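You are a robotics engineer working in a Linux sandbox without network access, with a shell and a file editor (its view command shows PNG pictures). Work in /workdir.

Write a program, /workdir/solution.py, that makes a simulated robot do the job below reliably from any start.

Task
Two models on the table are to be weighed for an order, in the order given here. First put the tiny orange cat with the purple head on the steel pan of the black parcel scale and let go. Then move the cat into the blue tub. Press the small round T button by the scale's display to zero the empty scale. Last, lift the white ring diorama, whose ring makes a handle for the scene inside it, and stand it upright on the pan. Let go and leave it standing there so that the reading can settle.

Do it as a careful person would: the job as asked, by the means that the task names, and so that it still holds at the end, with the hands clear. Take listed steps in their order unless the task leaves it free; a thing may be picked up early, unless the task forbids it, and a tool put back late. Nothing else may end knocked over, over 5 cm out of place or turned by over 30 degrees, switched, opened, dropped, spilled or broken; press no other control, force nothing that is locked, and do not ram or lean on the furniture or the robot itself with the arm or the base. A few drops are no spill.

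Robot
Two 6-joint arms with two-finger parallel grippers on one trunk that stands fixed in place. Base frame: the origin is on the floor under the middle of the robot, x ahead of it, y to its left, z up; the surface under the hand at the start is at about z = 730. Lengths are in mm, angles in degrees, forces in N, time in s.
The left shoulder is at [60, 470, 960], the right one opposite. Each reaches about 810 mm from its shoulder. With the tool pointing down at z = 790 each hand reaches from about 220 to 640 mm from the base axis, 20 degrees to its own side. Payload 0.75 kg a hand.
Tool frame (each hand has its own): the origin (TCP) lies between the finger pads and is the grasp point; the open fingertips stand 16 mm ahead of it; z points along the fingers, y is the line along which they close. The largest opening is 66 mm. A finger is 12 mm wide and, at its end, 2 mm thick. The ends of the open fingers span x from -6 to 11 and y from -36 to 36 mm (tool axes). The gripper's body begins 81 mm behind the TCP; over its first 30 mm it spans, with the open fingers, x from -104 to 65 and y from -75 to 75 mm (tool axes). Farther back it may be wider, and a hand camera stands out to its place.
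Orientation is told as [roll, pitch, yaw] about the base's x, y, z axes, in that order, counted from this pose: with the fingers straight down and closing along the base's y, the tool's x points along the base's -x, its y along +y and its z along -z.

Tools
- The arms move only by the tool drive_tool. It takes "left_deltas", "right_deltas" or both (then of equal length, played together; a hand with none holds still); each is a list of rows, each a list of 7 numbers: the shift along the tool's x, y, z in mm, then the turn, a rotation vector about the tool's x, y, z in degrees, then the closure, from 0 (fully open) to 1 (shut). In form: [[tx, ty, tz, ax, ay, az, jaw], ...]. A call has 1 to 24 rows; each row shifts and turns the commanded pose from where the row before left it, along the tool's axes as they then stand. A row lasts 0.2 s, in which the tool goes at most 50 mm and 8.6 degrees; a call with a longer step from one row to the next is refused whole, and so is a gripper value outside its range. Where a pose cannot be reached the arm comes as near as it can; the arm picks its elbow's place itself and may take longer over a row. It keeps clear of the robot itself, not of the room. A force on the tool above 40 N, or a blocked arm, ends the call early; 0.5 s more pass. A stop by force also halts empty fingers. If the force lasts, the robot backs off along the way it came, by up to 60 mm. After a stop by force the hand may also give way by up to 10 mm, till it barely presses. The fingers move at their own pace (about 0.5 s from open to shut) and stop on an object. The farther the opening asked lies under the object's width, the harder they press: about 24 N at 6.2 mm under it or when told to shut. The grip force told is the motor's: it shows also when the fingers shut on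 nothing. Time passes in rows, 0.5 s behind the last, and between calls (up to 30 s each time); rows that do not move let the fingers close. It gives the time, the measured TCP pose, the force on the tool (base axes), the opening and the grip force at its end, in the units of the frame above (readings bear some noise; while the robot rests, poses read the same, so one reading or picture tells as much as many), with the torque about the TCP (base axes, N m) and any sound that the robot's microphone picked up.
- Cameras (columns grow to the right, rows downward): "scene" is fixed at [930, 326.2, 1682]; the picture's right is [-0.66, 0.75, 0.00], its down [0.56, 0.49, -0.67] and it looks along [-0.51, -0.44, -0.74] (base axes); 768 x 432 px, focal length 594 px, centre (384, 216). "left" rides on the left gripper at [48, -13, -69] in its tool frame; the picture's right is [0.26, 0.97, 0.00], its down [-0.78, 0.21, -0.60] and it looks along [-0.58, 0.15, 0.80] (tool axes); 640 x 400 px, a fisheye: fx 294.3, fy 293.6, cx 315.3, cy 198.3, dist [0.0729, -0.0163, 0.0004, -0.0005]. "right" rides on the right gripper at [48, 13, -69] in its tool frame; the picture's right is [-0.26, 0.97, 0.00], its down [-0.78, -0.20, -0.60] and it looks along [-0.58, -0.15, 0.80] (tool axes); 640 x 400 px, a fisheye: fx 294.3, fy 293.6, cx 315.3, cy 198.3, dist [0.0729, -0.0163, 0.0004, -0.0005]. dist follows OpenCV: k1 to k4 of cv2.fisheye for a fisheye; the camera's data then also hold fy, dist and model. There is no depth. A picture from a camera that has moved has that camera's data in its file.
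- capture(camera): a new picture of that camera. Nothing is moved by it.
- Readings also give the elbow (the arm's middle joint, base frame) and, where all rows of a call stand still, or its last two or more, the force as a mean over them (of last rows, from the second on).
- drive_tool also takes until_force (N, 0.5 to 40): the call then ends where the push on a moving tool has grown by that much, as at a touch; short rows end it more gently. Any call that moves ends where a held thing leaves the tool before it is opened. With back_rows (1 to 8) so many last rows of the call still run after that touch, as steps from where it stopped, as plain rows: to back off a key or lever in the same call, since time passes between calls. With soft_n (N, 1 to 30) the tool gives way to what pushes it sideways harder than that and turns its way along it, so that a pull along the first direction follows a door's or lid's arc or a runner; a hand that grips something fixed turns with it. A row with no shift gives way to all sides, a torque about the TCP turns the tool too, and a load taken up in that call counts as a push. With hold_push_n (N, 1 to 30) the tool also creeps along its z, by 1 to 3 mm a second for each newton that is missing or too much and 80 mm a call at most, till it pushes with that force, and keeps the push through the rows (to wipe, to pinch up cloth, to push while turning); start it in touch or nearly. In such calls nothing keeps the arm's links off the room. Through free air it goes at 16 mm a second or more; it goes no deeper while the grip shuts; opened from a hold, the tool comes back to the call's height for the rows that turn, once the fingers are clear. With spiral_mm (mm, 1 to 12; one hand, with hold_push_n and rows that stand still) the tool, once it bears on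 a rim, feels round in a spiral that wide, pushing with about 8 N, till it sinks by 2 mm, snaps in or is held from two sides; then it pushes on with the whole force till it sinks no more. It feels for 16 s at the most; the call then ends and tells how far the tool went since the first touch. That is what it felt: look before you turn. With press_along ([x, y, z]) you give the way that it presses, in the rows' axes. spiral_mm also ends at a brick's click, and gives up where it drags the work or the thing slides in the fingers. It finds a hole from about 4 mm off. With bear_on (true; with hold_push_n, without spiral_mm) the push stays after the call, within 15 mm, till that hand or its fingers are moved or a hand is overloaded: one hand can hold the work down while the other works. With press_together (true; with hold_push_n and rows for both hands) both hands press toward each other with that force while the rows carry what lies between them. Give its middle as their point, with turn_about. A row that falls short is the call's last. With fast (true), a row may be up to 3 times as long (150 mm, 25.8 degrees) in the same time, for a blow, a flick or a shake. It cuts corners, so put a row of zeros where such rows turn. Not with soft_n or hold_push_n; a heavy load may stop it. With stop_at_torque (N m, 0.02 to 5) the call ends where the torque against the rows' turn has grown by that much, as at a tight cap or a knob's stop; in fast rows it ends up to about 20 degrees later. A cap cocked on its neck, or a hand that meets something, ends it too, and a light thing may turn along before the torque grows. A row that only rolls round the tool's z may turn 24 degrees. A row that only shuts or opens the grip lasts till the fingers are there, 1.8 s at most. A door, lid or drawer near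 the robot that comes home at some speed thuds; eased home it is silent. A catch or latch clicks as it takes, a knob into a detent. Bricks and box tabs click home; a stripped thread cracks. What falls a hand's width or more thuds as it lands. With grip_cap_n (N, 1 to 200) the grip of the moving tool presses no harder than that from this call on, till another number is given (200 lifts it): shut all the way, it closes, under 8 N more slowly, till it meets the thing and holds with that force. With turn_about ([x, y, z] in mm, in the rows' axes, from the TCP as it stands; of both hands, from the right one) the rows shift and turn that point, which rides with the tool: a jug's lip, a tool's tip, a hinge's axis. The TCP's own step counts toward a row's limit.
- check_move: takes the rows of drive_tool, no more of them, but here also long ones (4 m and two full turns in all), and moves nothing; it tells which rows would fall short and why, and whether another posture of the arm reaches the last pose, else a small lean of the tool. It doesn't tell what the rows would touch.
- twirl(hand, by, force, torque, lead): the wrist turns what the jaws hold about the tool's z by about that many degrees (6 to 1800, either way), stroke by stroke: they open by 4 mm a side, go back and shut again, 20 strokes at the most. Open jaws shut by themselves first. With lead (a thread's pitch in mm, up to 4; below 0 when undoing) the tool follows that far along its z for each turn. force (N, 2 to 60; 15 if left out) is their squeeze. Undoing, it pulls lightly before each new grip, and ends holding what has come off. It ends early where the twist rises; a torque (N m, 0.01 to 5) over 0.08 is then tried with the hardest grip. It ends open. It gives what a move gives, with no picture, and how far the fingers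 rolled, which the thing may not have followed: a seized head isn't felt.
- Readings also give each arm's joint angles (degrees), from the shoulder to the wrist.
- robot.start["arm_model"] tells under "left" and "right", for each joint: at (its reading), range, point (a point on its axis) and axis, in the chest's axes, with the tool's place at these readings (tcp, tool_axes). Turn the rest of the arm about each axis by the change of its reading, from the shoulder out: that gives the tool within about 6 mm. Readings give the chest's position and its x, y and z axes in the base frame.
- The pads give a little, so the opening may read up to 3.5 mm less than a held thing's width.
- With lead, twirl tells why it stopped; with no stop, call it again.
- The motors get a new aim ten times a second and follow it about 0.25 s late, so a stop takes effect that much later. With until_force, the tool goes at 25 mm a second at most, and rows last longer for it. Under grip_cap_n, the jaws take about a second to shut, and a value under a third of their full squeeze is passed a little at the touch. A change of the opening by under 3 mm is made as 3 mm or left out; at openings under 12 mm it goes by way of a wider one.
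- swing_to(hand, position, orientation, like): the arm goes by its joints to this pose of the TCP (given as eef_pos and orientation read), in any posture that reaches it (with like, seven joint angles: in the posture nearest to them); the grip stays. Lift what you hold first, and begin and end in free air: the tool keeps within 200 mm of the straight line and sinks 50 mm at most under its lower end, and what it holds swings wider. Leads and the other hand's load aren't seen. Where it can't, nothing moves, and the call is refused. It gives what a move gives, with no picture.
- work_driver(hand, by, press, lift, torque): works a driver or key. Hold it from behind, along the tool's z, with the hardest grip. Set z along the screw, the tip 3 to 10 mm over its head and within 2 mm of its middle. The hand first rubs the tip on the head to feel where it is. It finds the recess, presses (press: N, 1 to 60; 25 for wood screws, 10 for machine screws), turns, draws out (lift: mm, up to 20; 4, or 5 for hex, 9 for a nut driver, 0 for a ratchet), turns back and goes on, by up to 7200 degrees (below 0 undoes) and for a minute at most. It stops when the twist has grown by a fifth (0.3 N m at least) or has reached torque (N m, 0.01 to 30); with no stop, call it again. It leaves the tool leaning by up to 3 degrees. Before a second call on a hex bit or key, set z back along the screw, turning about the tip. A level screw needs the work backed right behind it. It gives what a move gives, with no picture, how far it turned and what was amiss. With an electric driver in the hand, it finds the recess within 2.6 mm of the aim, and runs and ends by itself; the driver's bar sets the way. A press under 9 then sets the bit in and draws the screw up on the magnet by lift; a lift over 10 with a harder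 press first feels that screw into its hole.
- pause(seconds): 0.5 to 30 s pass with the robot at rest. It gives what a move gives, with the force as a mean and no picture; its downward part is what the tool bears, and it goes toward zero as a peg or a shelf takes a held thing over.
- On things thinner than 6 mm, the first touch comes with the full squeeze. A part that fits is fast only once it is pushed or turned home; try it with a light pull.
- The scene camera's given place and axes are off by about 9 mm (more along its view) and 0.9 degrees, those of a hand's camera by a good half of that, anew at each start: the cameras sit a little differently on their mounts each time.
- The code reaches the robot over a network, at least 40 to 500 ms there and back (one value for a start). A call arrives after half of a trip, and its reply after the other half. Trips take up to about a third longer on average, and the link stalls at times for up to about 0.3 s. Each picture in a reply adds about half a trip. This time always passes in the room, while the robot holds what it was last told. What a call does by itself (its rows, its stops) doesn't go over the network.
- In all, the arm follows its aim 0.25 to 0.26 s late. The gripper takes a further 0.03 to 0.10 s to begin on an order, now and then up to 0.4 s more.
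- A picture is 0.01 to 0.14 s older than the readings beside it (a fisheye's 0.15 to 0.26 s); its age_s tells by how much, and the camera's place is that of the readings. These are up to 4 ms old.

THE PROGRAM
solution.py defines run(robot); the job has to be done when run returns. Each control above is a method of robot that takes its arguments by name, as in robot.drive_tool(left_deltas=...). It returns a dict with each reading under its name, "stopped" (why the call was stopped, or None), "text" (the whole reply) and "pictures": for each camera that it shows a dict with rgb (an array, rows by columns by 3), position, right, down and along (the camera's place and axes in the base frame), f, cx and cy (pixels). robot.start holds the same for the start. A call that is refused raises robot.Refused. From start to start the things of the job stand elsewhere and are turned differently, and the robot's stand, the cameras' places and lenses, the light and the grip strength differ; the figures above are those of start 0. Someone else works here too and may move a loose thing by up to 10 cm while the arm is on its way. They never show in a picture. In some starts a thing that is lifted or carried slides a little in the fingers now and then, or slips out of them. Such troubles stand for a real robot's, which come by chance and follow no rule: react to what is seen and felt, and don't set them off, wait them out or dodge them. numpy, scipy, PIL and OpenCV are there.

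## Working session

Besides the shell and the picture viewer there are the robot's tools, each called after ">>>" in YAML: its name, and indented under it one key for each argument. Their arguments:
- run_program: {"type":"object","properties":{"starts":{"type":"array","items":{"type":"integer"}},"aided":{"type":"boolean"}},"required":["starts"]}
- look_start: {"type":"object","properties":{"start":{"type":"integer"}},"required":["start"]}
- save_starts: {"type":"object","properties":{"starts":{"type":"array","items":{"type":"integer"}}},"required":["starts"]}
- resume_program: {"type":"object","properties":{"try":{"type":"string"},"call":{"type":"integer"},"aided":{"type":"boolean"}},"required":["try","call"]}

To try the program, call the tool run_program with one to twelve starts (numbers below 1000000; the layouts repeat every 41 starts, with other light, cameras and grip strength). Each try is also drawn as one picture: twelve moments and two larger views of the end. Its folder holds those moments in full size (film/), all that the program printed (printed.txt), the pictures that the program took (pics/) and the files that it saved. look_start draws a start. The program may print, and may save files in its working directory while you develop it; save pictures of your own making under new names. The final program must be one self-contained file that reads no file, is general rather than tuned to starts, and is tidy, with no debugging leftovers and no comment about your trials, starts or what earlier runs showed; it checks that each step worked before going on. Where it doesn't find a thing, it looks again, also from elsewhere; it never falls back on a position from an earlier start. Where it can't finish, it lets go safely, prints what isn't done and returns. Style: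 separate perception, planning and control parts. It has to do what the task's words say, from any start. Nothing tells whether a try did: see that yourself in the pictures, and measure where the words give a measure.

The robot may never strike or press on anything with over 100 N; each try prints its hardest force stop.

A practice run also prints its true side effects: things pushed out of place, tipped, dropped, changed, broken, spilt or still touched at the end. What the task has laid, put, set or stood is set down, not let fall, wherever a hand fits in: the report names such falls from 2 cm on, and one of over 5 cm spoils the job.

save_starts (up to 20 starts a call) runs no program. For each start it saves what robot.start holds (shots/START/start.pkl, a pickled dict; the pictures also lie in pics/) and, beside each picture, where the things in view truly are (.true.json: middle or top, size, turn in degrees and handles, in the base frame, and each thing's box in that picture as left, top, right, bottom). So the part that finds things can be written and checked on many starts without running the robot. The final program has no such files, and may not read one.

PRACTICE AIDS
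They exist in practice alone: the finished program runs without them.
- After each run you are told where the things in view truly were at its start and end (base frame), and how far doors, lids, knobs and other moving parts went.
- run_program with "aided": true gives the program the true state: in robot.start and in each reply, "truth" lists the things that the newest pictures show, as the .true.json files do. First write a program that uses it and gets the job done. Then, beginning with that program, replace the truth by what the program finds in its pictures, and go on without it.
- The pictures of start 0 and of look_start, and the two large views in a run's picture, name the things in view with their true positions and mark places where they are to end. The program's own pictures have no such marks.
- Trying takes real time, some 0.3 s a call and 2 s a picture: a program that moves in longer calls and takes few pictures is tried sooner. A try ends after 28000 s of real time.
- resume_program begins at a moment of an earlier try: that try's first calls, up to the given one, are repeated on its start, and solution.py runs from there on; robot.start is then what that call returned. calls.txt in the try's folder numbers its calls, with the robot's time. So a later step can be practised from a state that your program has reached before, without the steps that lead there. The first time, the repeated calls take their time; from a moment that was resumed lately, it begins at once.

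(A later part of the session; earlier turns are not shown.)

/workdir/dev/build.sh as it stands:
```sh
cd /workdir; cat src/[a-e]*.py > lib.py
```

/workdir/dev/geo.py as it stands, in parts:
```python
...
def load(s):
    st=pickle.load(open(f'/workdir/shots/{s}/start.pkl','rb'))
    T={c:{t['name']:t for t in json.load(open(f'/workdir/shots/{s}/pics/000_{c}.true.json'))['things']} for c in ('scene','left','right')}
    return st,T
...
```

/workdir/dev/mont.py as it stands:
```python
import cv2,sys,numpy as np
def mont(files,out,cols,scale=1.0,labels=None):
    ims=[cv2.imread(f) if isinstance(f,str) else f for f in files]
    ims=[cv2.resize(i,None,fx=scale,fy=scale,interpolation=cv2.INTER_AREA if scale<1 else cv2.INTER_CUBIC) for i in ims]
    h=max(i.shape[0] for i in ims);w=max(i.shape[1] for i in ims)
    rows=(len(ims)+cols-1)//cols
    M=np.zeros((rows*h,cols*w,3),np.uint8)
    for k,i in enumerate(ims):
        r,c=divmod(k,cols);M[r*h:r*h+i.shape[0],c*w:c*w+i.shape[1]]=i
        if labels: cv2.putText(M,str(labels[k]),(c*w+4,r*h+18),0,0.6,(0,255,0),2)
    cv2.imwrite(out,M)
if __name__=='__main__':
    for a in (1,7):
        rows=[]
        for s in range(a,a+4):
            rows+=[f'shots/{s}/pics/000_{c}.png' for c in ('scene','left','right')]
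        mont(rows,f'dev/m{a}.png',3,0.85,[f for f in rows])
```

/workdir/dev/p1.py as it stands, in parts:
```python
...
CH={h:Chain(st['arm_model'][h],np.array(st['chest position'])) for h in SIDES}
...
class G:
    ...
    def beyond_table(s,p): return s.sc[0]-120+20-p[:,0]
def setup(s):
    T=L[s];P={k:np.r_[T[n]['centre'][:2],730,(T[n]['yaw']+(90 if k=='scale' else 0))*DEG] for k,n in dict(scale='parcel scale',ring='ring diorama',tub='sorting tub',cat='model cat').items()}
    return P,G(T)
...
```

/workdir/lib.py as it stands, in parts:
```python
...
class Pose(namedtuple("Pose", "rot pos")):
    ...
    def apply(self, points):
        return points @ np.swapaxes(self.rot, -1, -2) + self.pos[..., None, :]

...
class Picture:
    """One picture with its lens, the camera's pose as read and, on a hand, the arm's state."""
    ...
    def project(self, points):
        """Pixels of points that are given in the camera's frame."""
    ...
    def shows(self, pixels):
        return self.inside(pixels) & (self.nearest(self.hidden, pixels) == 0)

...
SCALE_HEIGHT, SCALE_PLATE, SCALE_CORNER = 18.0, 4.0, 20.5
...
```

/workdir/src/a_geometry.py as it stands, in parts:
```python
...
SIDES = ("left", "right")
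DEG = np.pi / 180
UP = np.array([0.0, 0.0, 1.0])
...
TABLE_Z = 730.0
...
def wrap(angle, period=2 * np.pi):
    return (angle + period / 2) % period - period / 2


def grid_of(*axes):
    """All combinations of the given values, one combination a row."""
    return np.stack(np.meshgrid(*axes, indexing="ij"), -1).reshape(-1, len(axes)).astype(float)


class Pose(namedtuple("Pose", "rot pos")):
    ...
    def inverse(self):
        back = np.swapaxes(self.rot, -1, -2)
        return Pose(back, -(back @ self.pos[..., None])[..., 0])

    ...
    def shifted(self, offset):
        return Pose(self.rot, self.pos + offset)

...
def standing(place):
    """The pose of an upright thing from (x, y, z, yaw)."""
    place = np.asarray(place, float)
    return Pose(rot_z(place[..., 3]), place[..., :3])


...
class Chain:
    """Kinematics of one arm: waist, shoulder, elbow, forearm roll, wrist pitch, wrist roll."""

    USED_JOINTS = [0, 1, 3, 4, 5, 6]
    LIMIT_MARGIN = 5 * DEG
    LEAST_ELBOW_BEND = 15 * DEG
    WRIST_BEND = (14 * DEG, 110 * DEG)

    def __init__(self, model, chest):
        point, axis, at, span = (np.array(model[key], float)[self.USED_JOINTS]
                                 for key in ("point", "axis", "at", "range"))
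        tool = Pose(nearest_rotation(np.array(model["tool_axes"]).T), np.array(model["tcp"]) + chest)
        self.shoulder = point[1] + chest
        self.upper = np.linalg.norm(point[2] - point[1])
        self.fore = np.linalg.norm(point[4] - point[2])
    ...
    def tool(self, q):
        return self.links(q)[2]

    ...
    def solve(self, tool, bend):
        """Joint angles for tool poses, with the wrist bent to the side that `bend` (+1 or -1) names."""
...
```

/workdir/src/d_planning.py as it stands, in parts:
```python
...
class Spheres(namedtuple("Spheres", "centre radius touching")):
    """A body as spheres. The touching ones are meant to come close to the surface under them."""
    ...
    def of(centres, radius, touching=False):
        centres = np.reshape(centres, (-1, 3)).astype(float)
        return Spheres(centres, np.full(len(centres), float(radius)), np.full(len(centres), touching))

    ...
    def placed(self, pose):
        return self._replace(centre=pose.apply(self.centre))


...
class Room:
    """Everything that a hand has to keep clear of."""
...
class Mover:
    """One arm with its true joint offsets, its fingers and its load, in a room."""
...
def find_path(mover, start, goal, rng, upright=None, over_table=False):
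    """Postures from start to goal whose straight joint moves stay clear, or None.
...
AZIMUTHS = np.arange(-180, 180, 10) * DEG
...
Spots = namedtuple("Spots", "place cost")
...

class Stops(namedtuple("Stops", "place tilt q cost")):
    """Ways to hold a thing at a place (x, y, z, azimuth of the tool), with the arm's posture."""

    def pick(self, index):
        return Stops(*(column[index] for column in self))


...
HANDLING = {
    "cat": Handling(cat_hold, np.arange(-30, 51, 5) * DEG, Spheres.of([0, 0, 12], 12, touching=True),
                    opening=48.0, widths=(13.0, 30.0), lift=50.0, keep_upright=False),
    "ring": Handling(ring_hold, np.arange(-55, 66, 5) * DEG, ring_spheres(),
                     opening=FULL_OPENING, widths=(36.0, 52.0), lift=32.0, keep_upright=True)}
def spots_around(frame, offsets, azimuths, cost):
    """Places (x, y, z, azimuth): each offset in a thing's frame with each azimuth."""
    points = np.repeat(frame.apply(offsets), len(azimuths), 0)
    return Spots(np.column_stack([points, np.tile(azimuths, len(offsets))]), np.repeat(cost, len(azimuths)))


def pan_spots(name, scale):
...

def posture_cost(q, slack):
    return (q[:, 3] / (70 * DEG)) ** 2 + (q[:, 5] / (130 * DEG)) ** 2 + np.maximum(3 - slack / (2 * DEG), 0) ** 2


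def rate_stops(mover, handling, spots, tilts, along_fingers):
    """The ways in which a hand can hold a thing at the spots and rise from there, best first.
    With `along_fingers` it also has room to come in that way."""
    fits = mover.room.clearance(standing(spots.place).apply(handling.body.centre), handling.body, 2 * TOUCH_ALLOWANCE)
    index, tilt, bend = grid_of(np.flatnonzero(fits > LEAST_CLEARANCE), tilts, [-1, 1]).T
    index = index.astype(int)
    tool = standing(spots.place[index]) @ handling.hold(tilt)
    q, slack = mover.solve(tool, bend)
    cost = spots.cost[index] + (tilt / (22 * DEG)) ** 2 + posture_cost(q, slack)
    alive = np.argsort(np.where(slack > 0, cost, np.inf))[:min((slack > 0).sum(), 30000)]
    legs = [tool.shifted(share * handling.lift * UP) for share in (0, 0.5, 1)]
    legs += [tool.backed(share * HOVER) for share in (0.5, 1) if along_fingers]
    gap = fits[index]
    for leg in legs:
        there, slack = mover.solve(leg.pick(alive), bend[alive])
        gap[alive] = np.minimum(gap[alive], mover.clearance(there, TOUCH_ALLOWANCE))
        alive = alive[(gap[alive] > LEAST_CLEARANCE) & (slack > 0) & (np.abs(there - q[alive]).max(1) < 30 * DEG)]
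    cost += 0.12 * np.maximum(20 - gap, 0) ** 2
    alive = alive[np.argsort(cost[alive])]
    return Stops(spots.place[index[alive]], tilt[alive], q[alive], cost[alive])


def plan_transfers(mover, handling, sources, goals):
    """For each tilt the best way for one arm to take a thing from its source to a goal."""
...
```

```bash
cd /workdir && python - <<'E'
p='src/a_geometry.py';s=open(p).read()
s=s.replace("WRIST_BEND = (14 * DEG, 110 * DEG)","WRIST_BEND = (8 * DEG, 110 * DEG)")
open(p,'w').write(s)
p='src/d_planning.py';s=open(p).read()
s=s.replace('"Stops", "place tilt q cost"','"Stops", "spot place tilt q cost"').replace("return Stops(spots.place[index[alive]],","return Stops(index[alive], spots.place[index[alive]],")
s=s.replace('''def posture_cost(q, slack):
    return (q[:, 3] / (70 * DEG)) ** 2 + (q[:, 5] / (130 * DEG)) ** 2 + np.maximum(3 - slack / (2 * DEG), 0) ** 2
''','''def table_spots(ground):
    """Places on the table where a thing may be put down in between."""
    points = grid_of(np.arange(250, 661, 30), np.arange(-250, 251, 30), [TABLE_Z])
    points = points[ground.beyond_table(points) < -15]
    return spots_around(standing([0, 0, 0, 0]), points, AZIMUTHS, np.zeros(len(points)))


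def posture_cost(q, slack):
    twist = (q[:, 3] / (70 * DEG)) ** 2 + (q[:, 5] / (130 * DEG)) ** 2
    return twist + np.maximum(3 - slack / (2 * DEG), 0) ** 2 + np.maximum(2 - np.abs(q[:, 4]) / (12 * DEG), 0) ** 2
''')
s+='''

def relay_spots(movers, handling, spots, goals):
    """The spots from which some arm can bring the thing on to a goal, with the cost of that."""
    onward = np.full(len(spots.cost), np.inf)
    for mover in movers:
        set_down = rate_stops(mover, handling, goals, handling.tilts, along_fingers=False)
        tilts, first = np.unique(set_down.tilt, return_index=True)
        taken = rate_stops(mover, handling, spots, tilts, along_fingers=True)
        np.minimum.at(onward, taken.spot, taken.cost + set_down.cost[first][np.searchsorted(tilts, taken.tilt)])
    alike = onward.reshape(-1, 2, len(AZIMUTHS) // 2)
    onward = np.broadcast_to(alike.min(1 if handling.keep_upright else (1, 2), keepdims=True), alike.shape).ravel()
    return Spots(spots.place[np.isfinite(onward)], onward[np.isfinite(onward)])
'''
open(p,'w').write(s)
E
cat > dev/p2.py <<'E'
import sys,pickle,time;sys.path[:0]=['dev','.']
from p1 import *
rng=np.random.default_rng(0)
for s,name in [(13,'ring'),(22,'ring'),(28,'ring'),(14,'cat'),(17,'cat'),(18,'cat'),(40,'cat'),(33,'cat'),(35,'cat'),(24,'cat'),(0,'cat')]:
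    P,g=setup(s);th={k:standing(P[k]) for k in('scale','ring','tub')};none=Spheres.of(np.zeros((0,3)),1);t0=time.time()
    src,goals,az=(P['cat'][:3],pan_spots('cat',th['scale']),AZIMUTHS) if name=='cat' else (P['ring'][:3],pan_spots('ring',th['scale']),P['ring'][3]+np.array([0,np.pi]))
    H=HANDLING[name];room=Room({k:v for k,v in th.items() if k!=name},g,835,none)
    sources=spots_around(standing([*src,0]),np.zeros((1,3)),az,[0]);M=[Mover(h,CH[h],Off,room,H.opening) for h in SIDES]
    for kind in('direct','relay'):
        if kind=='relay': goals=relay_spots(M,H,table_spots(g),goals)
        plans=sorted(sum([plan_transfers(m,H,sources,goals) for m in M],[]),key=lambda p:p.cost);out='%d %s %s'%(s,name,kind)
        for p in plans[:2]:
            hold=H.hold(np.array(p.source.tilt))
            m=Mover(p.side,CH[p.side],Off,room,24 if name=='cat' else 44,H.body.placed(hold.inverse()))
            q=[m.solve((standing(x.place)@hold).shifted(H.lift*UP),np.sign(x.q[4]))[0] for x in(p.source,p.goal)]
            path=find_path(m,*q,rng,hold.rot[2] if H.keep_upright else None,True)
            out+=' | %s t%3.0f az%4.0f>%4.0f at %s c%3.0f '%(p.side[0],p.source.tilt/DEG,wrap(p.source.place[3])/DEG,p.goal.place[3]/DEG,p.goal.place[:2],p.cost)+('NOPATH %s %s'%(q[0]/DEG,q[1]/DEG) if path is None else 'n%d z%4.0f'%(len(path),m.tool(path).pos[:,2].max()))
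        print(out,'%.1fs'%(time.time()-t0),flush=True)
E
bash dev/build.sh; OMP_NUM_THREADS=1 python dev/p2.py
```

```text
13 ring direct | l t-50 az 140> 110 at [ 430. -163.] c 21 NOPATH [-45.  38.  75.  13.  18. 164.] [ -57.   67.   18.  -14.   46. -162.] | l t 65 az -40> -70 at [ 438. -170.] c 23 n3 z 997 3.4s
13 ring relay | l t 20 az -40>-130 at [370. -10.] c  3 n3 z 967 | l t 25 az -40> -50 at [370. -10.] c  4 n2 z 957 13.4s
22 ring direct 0.0s
22 ring relay | l t 30 az -43> -30 at [430. -70.] c  5 n2 z 957 | l t 35 az -43> -30 at [430. -70.] c  6 n2 z 958 7.3s
28 ring direct | l t 55 az -34> -60 at [ 438. -170.] c 16 n4 z1042 | l t-55 az 146> 130 at [ 438. -170.] c 18 n4 z1045 0.7s
28 ring relay | l t 30 az -34> -10 at [430. -40.] c  6 n3 z 965 | l t 35 az -34> -10 at [430. -40.] c  7 n3 z 966 11.2s
14 cat direct | l t 40 az  10> -50 at [ 348. -170.] c 50 NOPATH [ -60.   51.   79.   54.   48. -107.] [-69.  71.  36.  21.  37. -32.] | l t 45 az  10> -50 at [ 348. -170.] c 61 n5 z1004 3.6s
14 cat relay | l t  0 az  80>  40 at [310.  80.] c  5 n2 z 801 | l t  5 az  70>  50 at [310.  80.] c  5 n3 z 822 10.1s
17 cat direct 0.1s
17 cat relay | l t 40 az -50> -10 at [ 340. -100.] c 48 n5 z 988 | l t 50 az -60> -20 at [ 340. -100.] c 52 n5 z1005 6.0s
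18 cat direct | l t 30 az-160> -50 at [ 348. -142.] c 20 n4 z 977 | l t 35 az-160> -40 at [ 348. -142.] c 20 n4 z1027 3.6s
18 cat relay | l t  0 az -10> -20 at [520. 230.] c 16 n3 z 884 | l t -5 az -10>  10 at [490. 170.] c 17 n3 z 883 11.7s
40 cat direct 0.1s
40 cat relay | l t  5 az -10> -90 at [310.  80.] c  3 n2 z 802 | l t  0 az   0> -90 at [310.  80.] c  4 n3 z 828 7.6s
33 cat direct | l t 45 az -40> -70 at [ 398. -156.] c 49 n4 z 954 | l t 50 az -50> -30 at [ 398. -128.] c 51 n3 z 903 0.4s
33 cat relay | l t  5 az   0> -10 at [340.  80.] c  4 n2 z 802 | l t 10 az   0> -20 at [340.  80.] c  4 n2 z 802 7.2s
35 cat direct | l t 35 az-180> -50 at [ 348. -156.] c 36 n4 z1010 | l t 45 az -90> -50 at [ 348. -170.] c 38 n4 z 987 2.8s
35 cat relay | l t  0 az -30> -40 at [310. 110.] c  5 n3 z 819 | l t  5 az -30> -40 at [310. 110.] c  5 n2 z 802 11.2s
24 cat direct | l t 45 az -10> -60 at [ 418. -128.] c 34 n3 z 920 | l t 50 az   0> -70 at [ 398. -142.] c 36 n4 z 945 0.7s
24 cat relay | l t-10 az  70>  80 at [340. -40.] c 26 n5 z 922 | l t 45 az -10> -40 at [340.  20.] c 30 n3 z 847 8.9s
0 cat direct | r t 45 az  50> -70 at [ 438. -220.] c 33 n3 z 991 | r t 50 az  50> -70 at [ 438. -206.] c 33 n4 z 872 1.3s
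0 cat relay | l t  5 az   0>  20 at [340.  80.] c  4 n2 z 802 | l t 10 az -10> -30 at [340. -40.] c  4 n3 z 868 9.3s
```

```bash
cd /workdir && cat > dev/c18.py <<'E'
import sys,pickle,json;sys.path[:0]=['dev','.']
from lib import *
from mont import mont
ims=[];lab=[]
for s in range(0,60):
    st=pickle.load(open(f'shots/{s}/start.pkl','rb'))
    for c in('left','right'):
        T=[t for t in json.load(open(f'shots/{s}/pics/000_{c}.true.json'))['things'] if t['name']=='model cat' and t['size'][2]<50]
        if T:
            b=T[0]['box'];ims.append(cv2.resize(cv2.getRectSubPix(np.ascontiguousarray(st['pictures'][c]['rgb'][...,::-1]),(56,56),((b[0]+b[2])/2,(b[1]+b[3])/2)),(140,140),interpolation=cv2.INTER_NEAREST));lab.append(f'{s}{c[0]}')
print(len(ims));mont(ims[:78],'dev/a.png',13,labels=lab)
st,pics,_=pickle.load(open('runs/005_start4/log.pkl','rb'))
print([r[c+'_grip_width'] for c,tag,r,p,_ in pics if tag=='finger'])
E
python dev/c18.py
```

```text
Traceback (most recent call last):
  File "/workdir/dev/c18.py", line 10, in <module>
    b=T[0]['box'];ims.append(cv2.resize(cv2.getRectSubPix(np.ascontiguousarray(st['pictures'][c]['rgb'][...,::-1]),(56,56),((b[0]+b[2])/2,(b[1]+b[3])/2)),(140,140),interpolation=cv2.INTER_NEAREST));lab.append(f'{s}{c[0]}')
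      ~~~~^^^^^^^
KeyError: 'box'
```

View /workdir/dev/a.png

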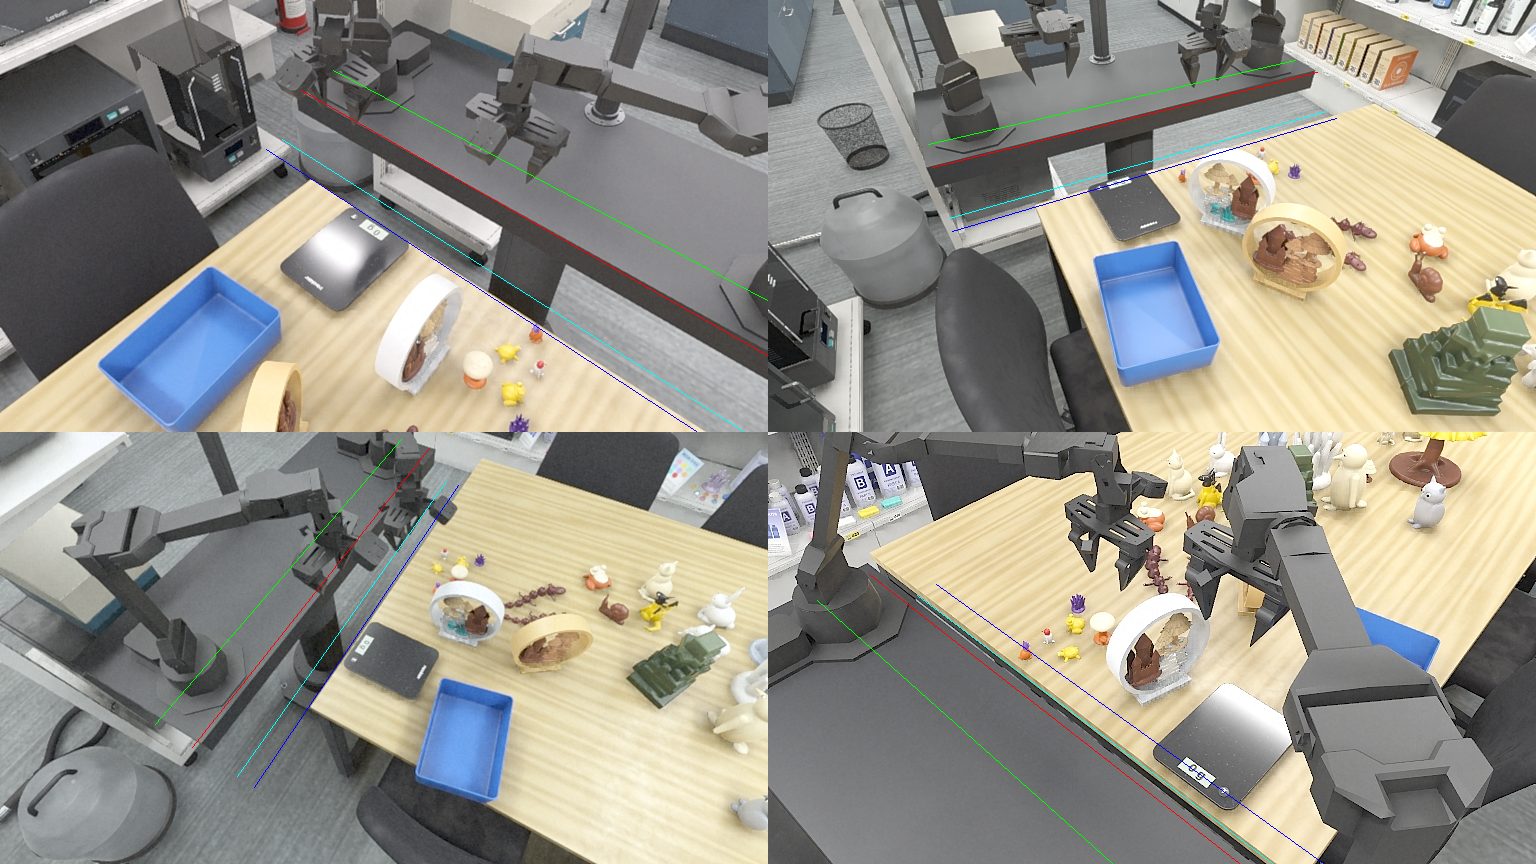

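```bash
cd /workdir && cat > src/c_perception.py <<'E'


# ======================================================================================
# Perception: the cat
# ======================================================================================

CAT_BELLY_HEIGHT, CAT_HEAD_HEIGHT, CAT_HEIGHT = 11.5, 31.5, 40.0
CatSpot = namedtuple("CatSpot", "pixels pixels_per_mm")


def on_level(picture, camera, pixels, level):
    """Where the rays through some pixels meet a level plane (far away if they don't)."""
    rays = picture.rays(pixels) @ camera.rot.T
    return camera.pos + rays * ((camera.pos[2] - level) / np.maximum(-rays[..., 2], 1e-3))[..., None]


def hull_middle(mask):
    points = np.argwhere(mask)[:, ::-1].astype(np.float32)
    moments = cv2.moments(cv2.convexHull(points))
    return np.array([moments["m10"], moments["m01"]]) / moments["m00"] if moments["m00"] else points.mean(0)


def spot_cats(picture, camera):
    """Purple blobs of a head's size that touch an orange blob of a body's size: their pixels (belly, head)."""
    r, g, b = cv2.split(cv2.GaussianBlur(picture.rgb.astype(np.float32), (0, 0), 0.6))
    purple = (b - g > 0.24 * b + 6) & (r - g > 0.05 * b) & (b > 0.9 * r)
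    orange = (r - g > 0.3 * r + 6) & (r - b > 0.5 * r + 6) & (g > 0.22 * r) & (g > 0.9 * b)
    heads, bodies = ndimage.label(purple)[0], ndimage.label(orange)[0]
    spots = []
    for label in np.flatnonzero(np.bincount(heads.ravel())[1:] >= 8) + 1:
        head = heads == label
        pixel = hull_middle(head)
        point = on_level(picture, camera, pixel, TABLE_Z + CAT_HEAD_HEIGHT + SCALE_HEIGHT / 2)
        scale = picture.focal[0] / np.linalg.norm(point - camera.pos)
        if not (in_work_area(point) and 45 < head.sum() / scale ** 2 < 330):
            continue
        distance = ndimage.distance_transform_edt(~head) / scale
        body = orange & np.isin(bodies, bodies[distance < 3 + 2 / scale]) & (distance < 32)
        whole = np.argwhere(head | body)[:, ::-1]
        if 110 < body.sum() / scale ** 2 < 750 and picture.shows(whole).mean() > 0.97:
            spots.append(CatSpot(np.array([hull_middle(body), pixel]), scale))
    return spots


WORK_AREA = np.array([[200.0, -520.0], [900.0, 420.0]])


def in_work_area(points):
    return ((points[..., :2] > WORK_AREA[0]) & (points[..., :2] < WORK_AREA[1])).all(-1)
E
bash dev/build.sh; cat > dev/c18.py <<'E'
import sys,pickle,json;sys.path[:0]=['dev','.']
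from lib import *
from mont import mont
L=pickle.load(open('dev/L.pkl','rb'))
ims=[];lab=[];n=0
for s in range(0,60):
    st=pickle.load(open(f'shots/{s}/start.pkl','rb'));cat=np.array(L[s%41]['model cat']['centre'])
    for c in('left','right','scene'):
        p=Picture(c,st['pictures'][c]);u=p.project(p.read_pose.inverse().apply(cat[None]))[0]
        sp=spot_cats(p,p.read_pose);ok=[x for x in sp if np.linalg.norm(x.pixels[0]-u)<55];bad=[x for x in sp if np.linalg.norm(x.pixels[0]-u)>=55]
        n+=len(ok)>0
        vis=any(t['name']=='model cat' and t['size'][2]<50 for t in json.load(open(f'shots/{s}/pics/000_{c}.true.json'))['things'])
        for tag,v in [('miss',u)]*(vis and not ok)+[('FALSE',x.pixels[1]) for x in bad+ok[1:]]:
            w=40 if c=='scene' else 110
            ims.append(cv2.resize(cv2.getRectSubPix(np.ascontiguousarray(p.rgb[...,::-1]),(w,w),tuple(map(float,v))),(180,180),interpolation=cv2.INTER_NEAREST));lab.append(f'{s}{c[0]} {tag}')
print(n,len(ims));mont(ims[:60],'dev/a.png',10,labels=lab)
st,pics,_=pickle.load(open('runs/005_start4/log.pkl','rb'))
print([r[c+'_grip_width'] for c,tag,r,p,_ in pics if tag=='finger'])
E
OMP_NUM_THREADS=1 python dev/c18.py
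```

```text
123 57
[65.9, 40.0, 17.0, 65.9, 65.9, 40.0, 17.0, 65.9]
```

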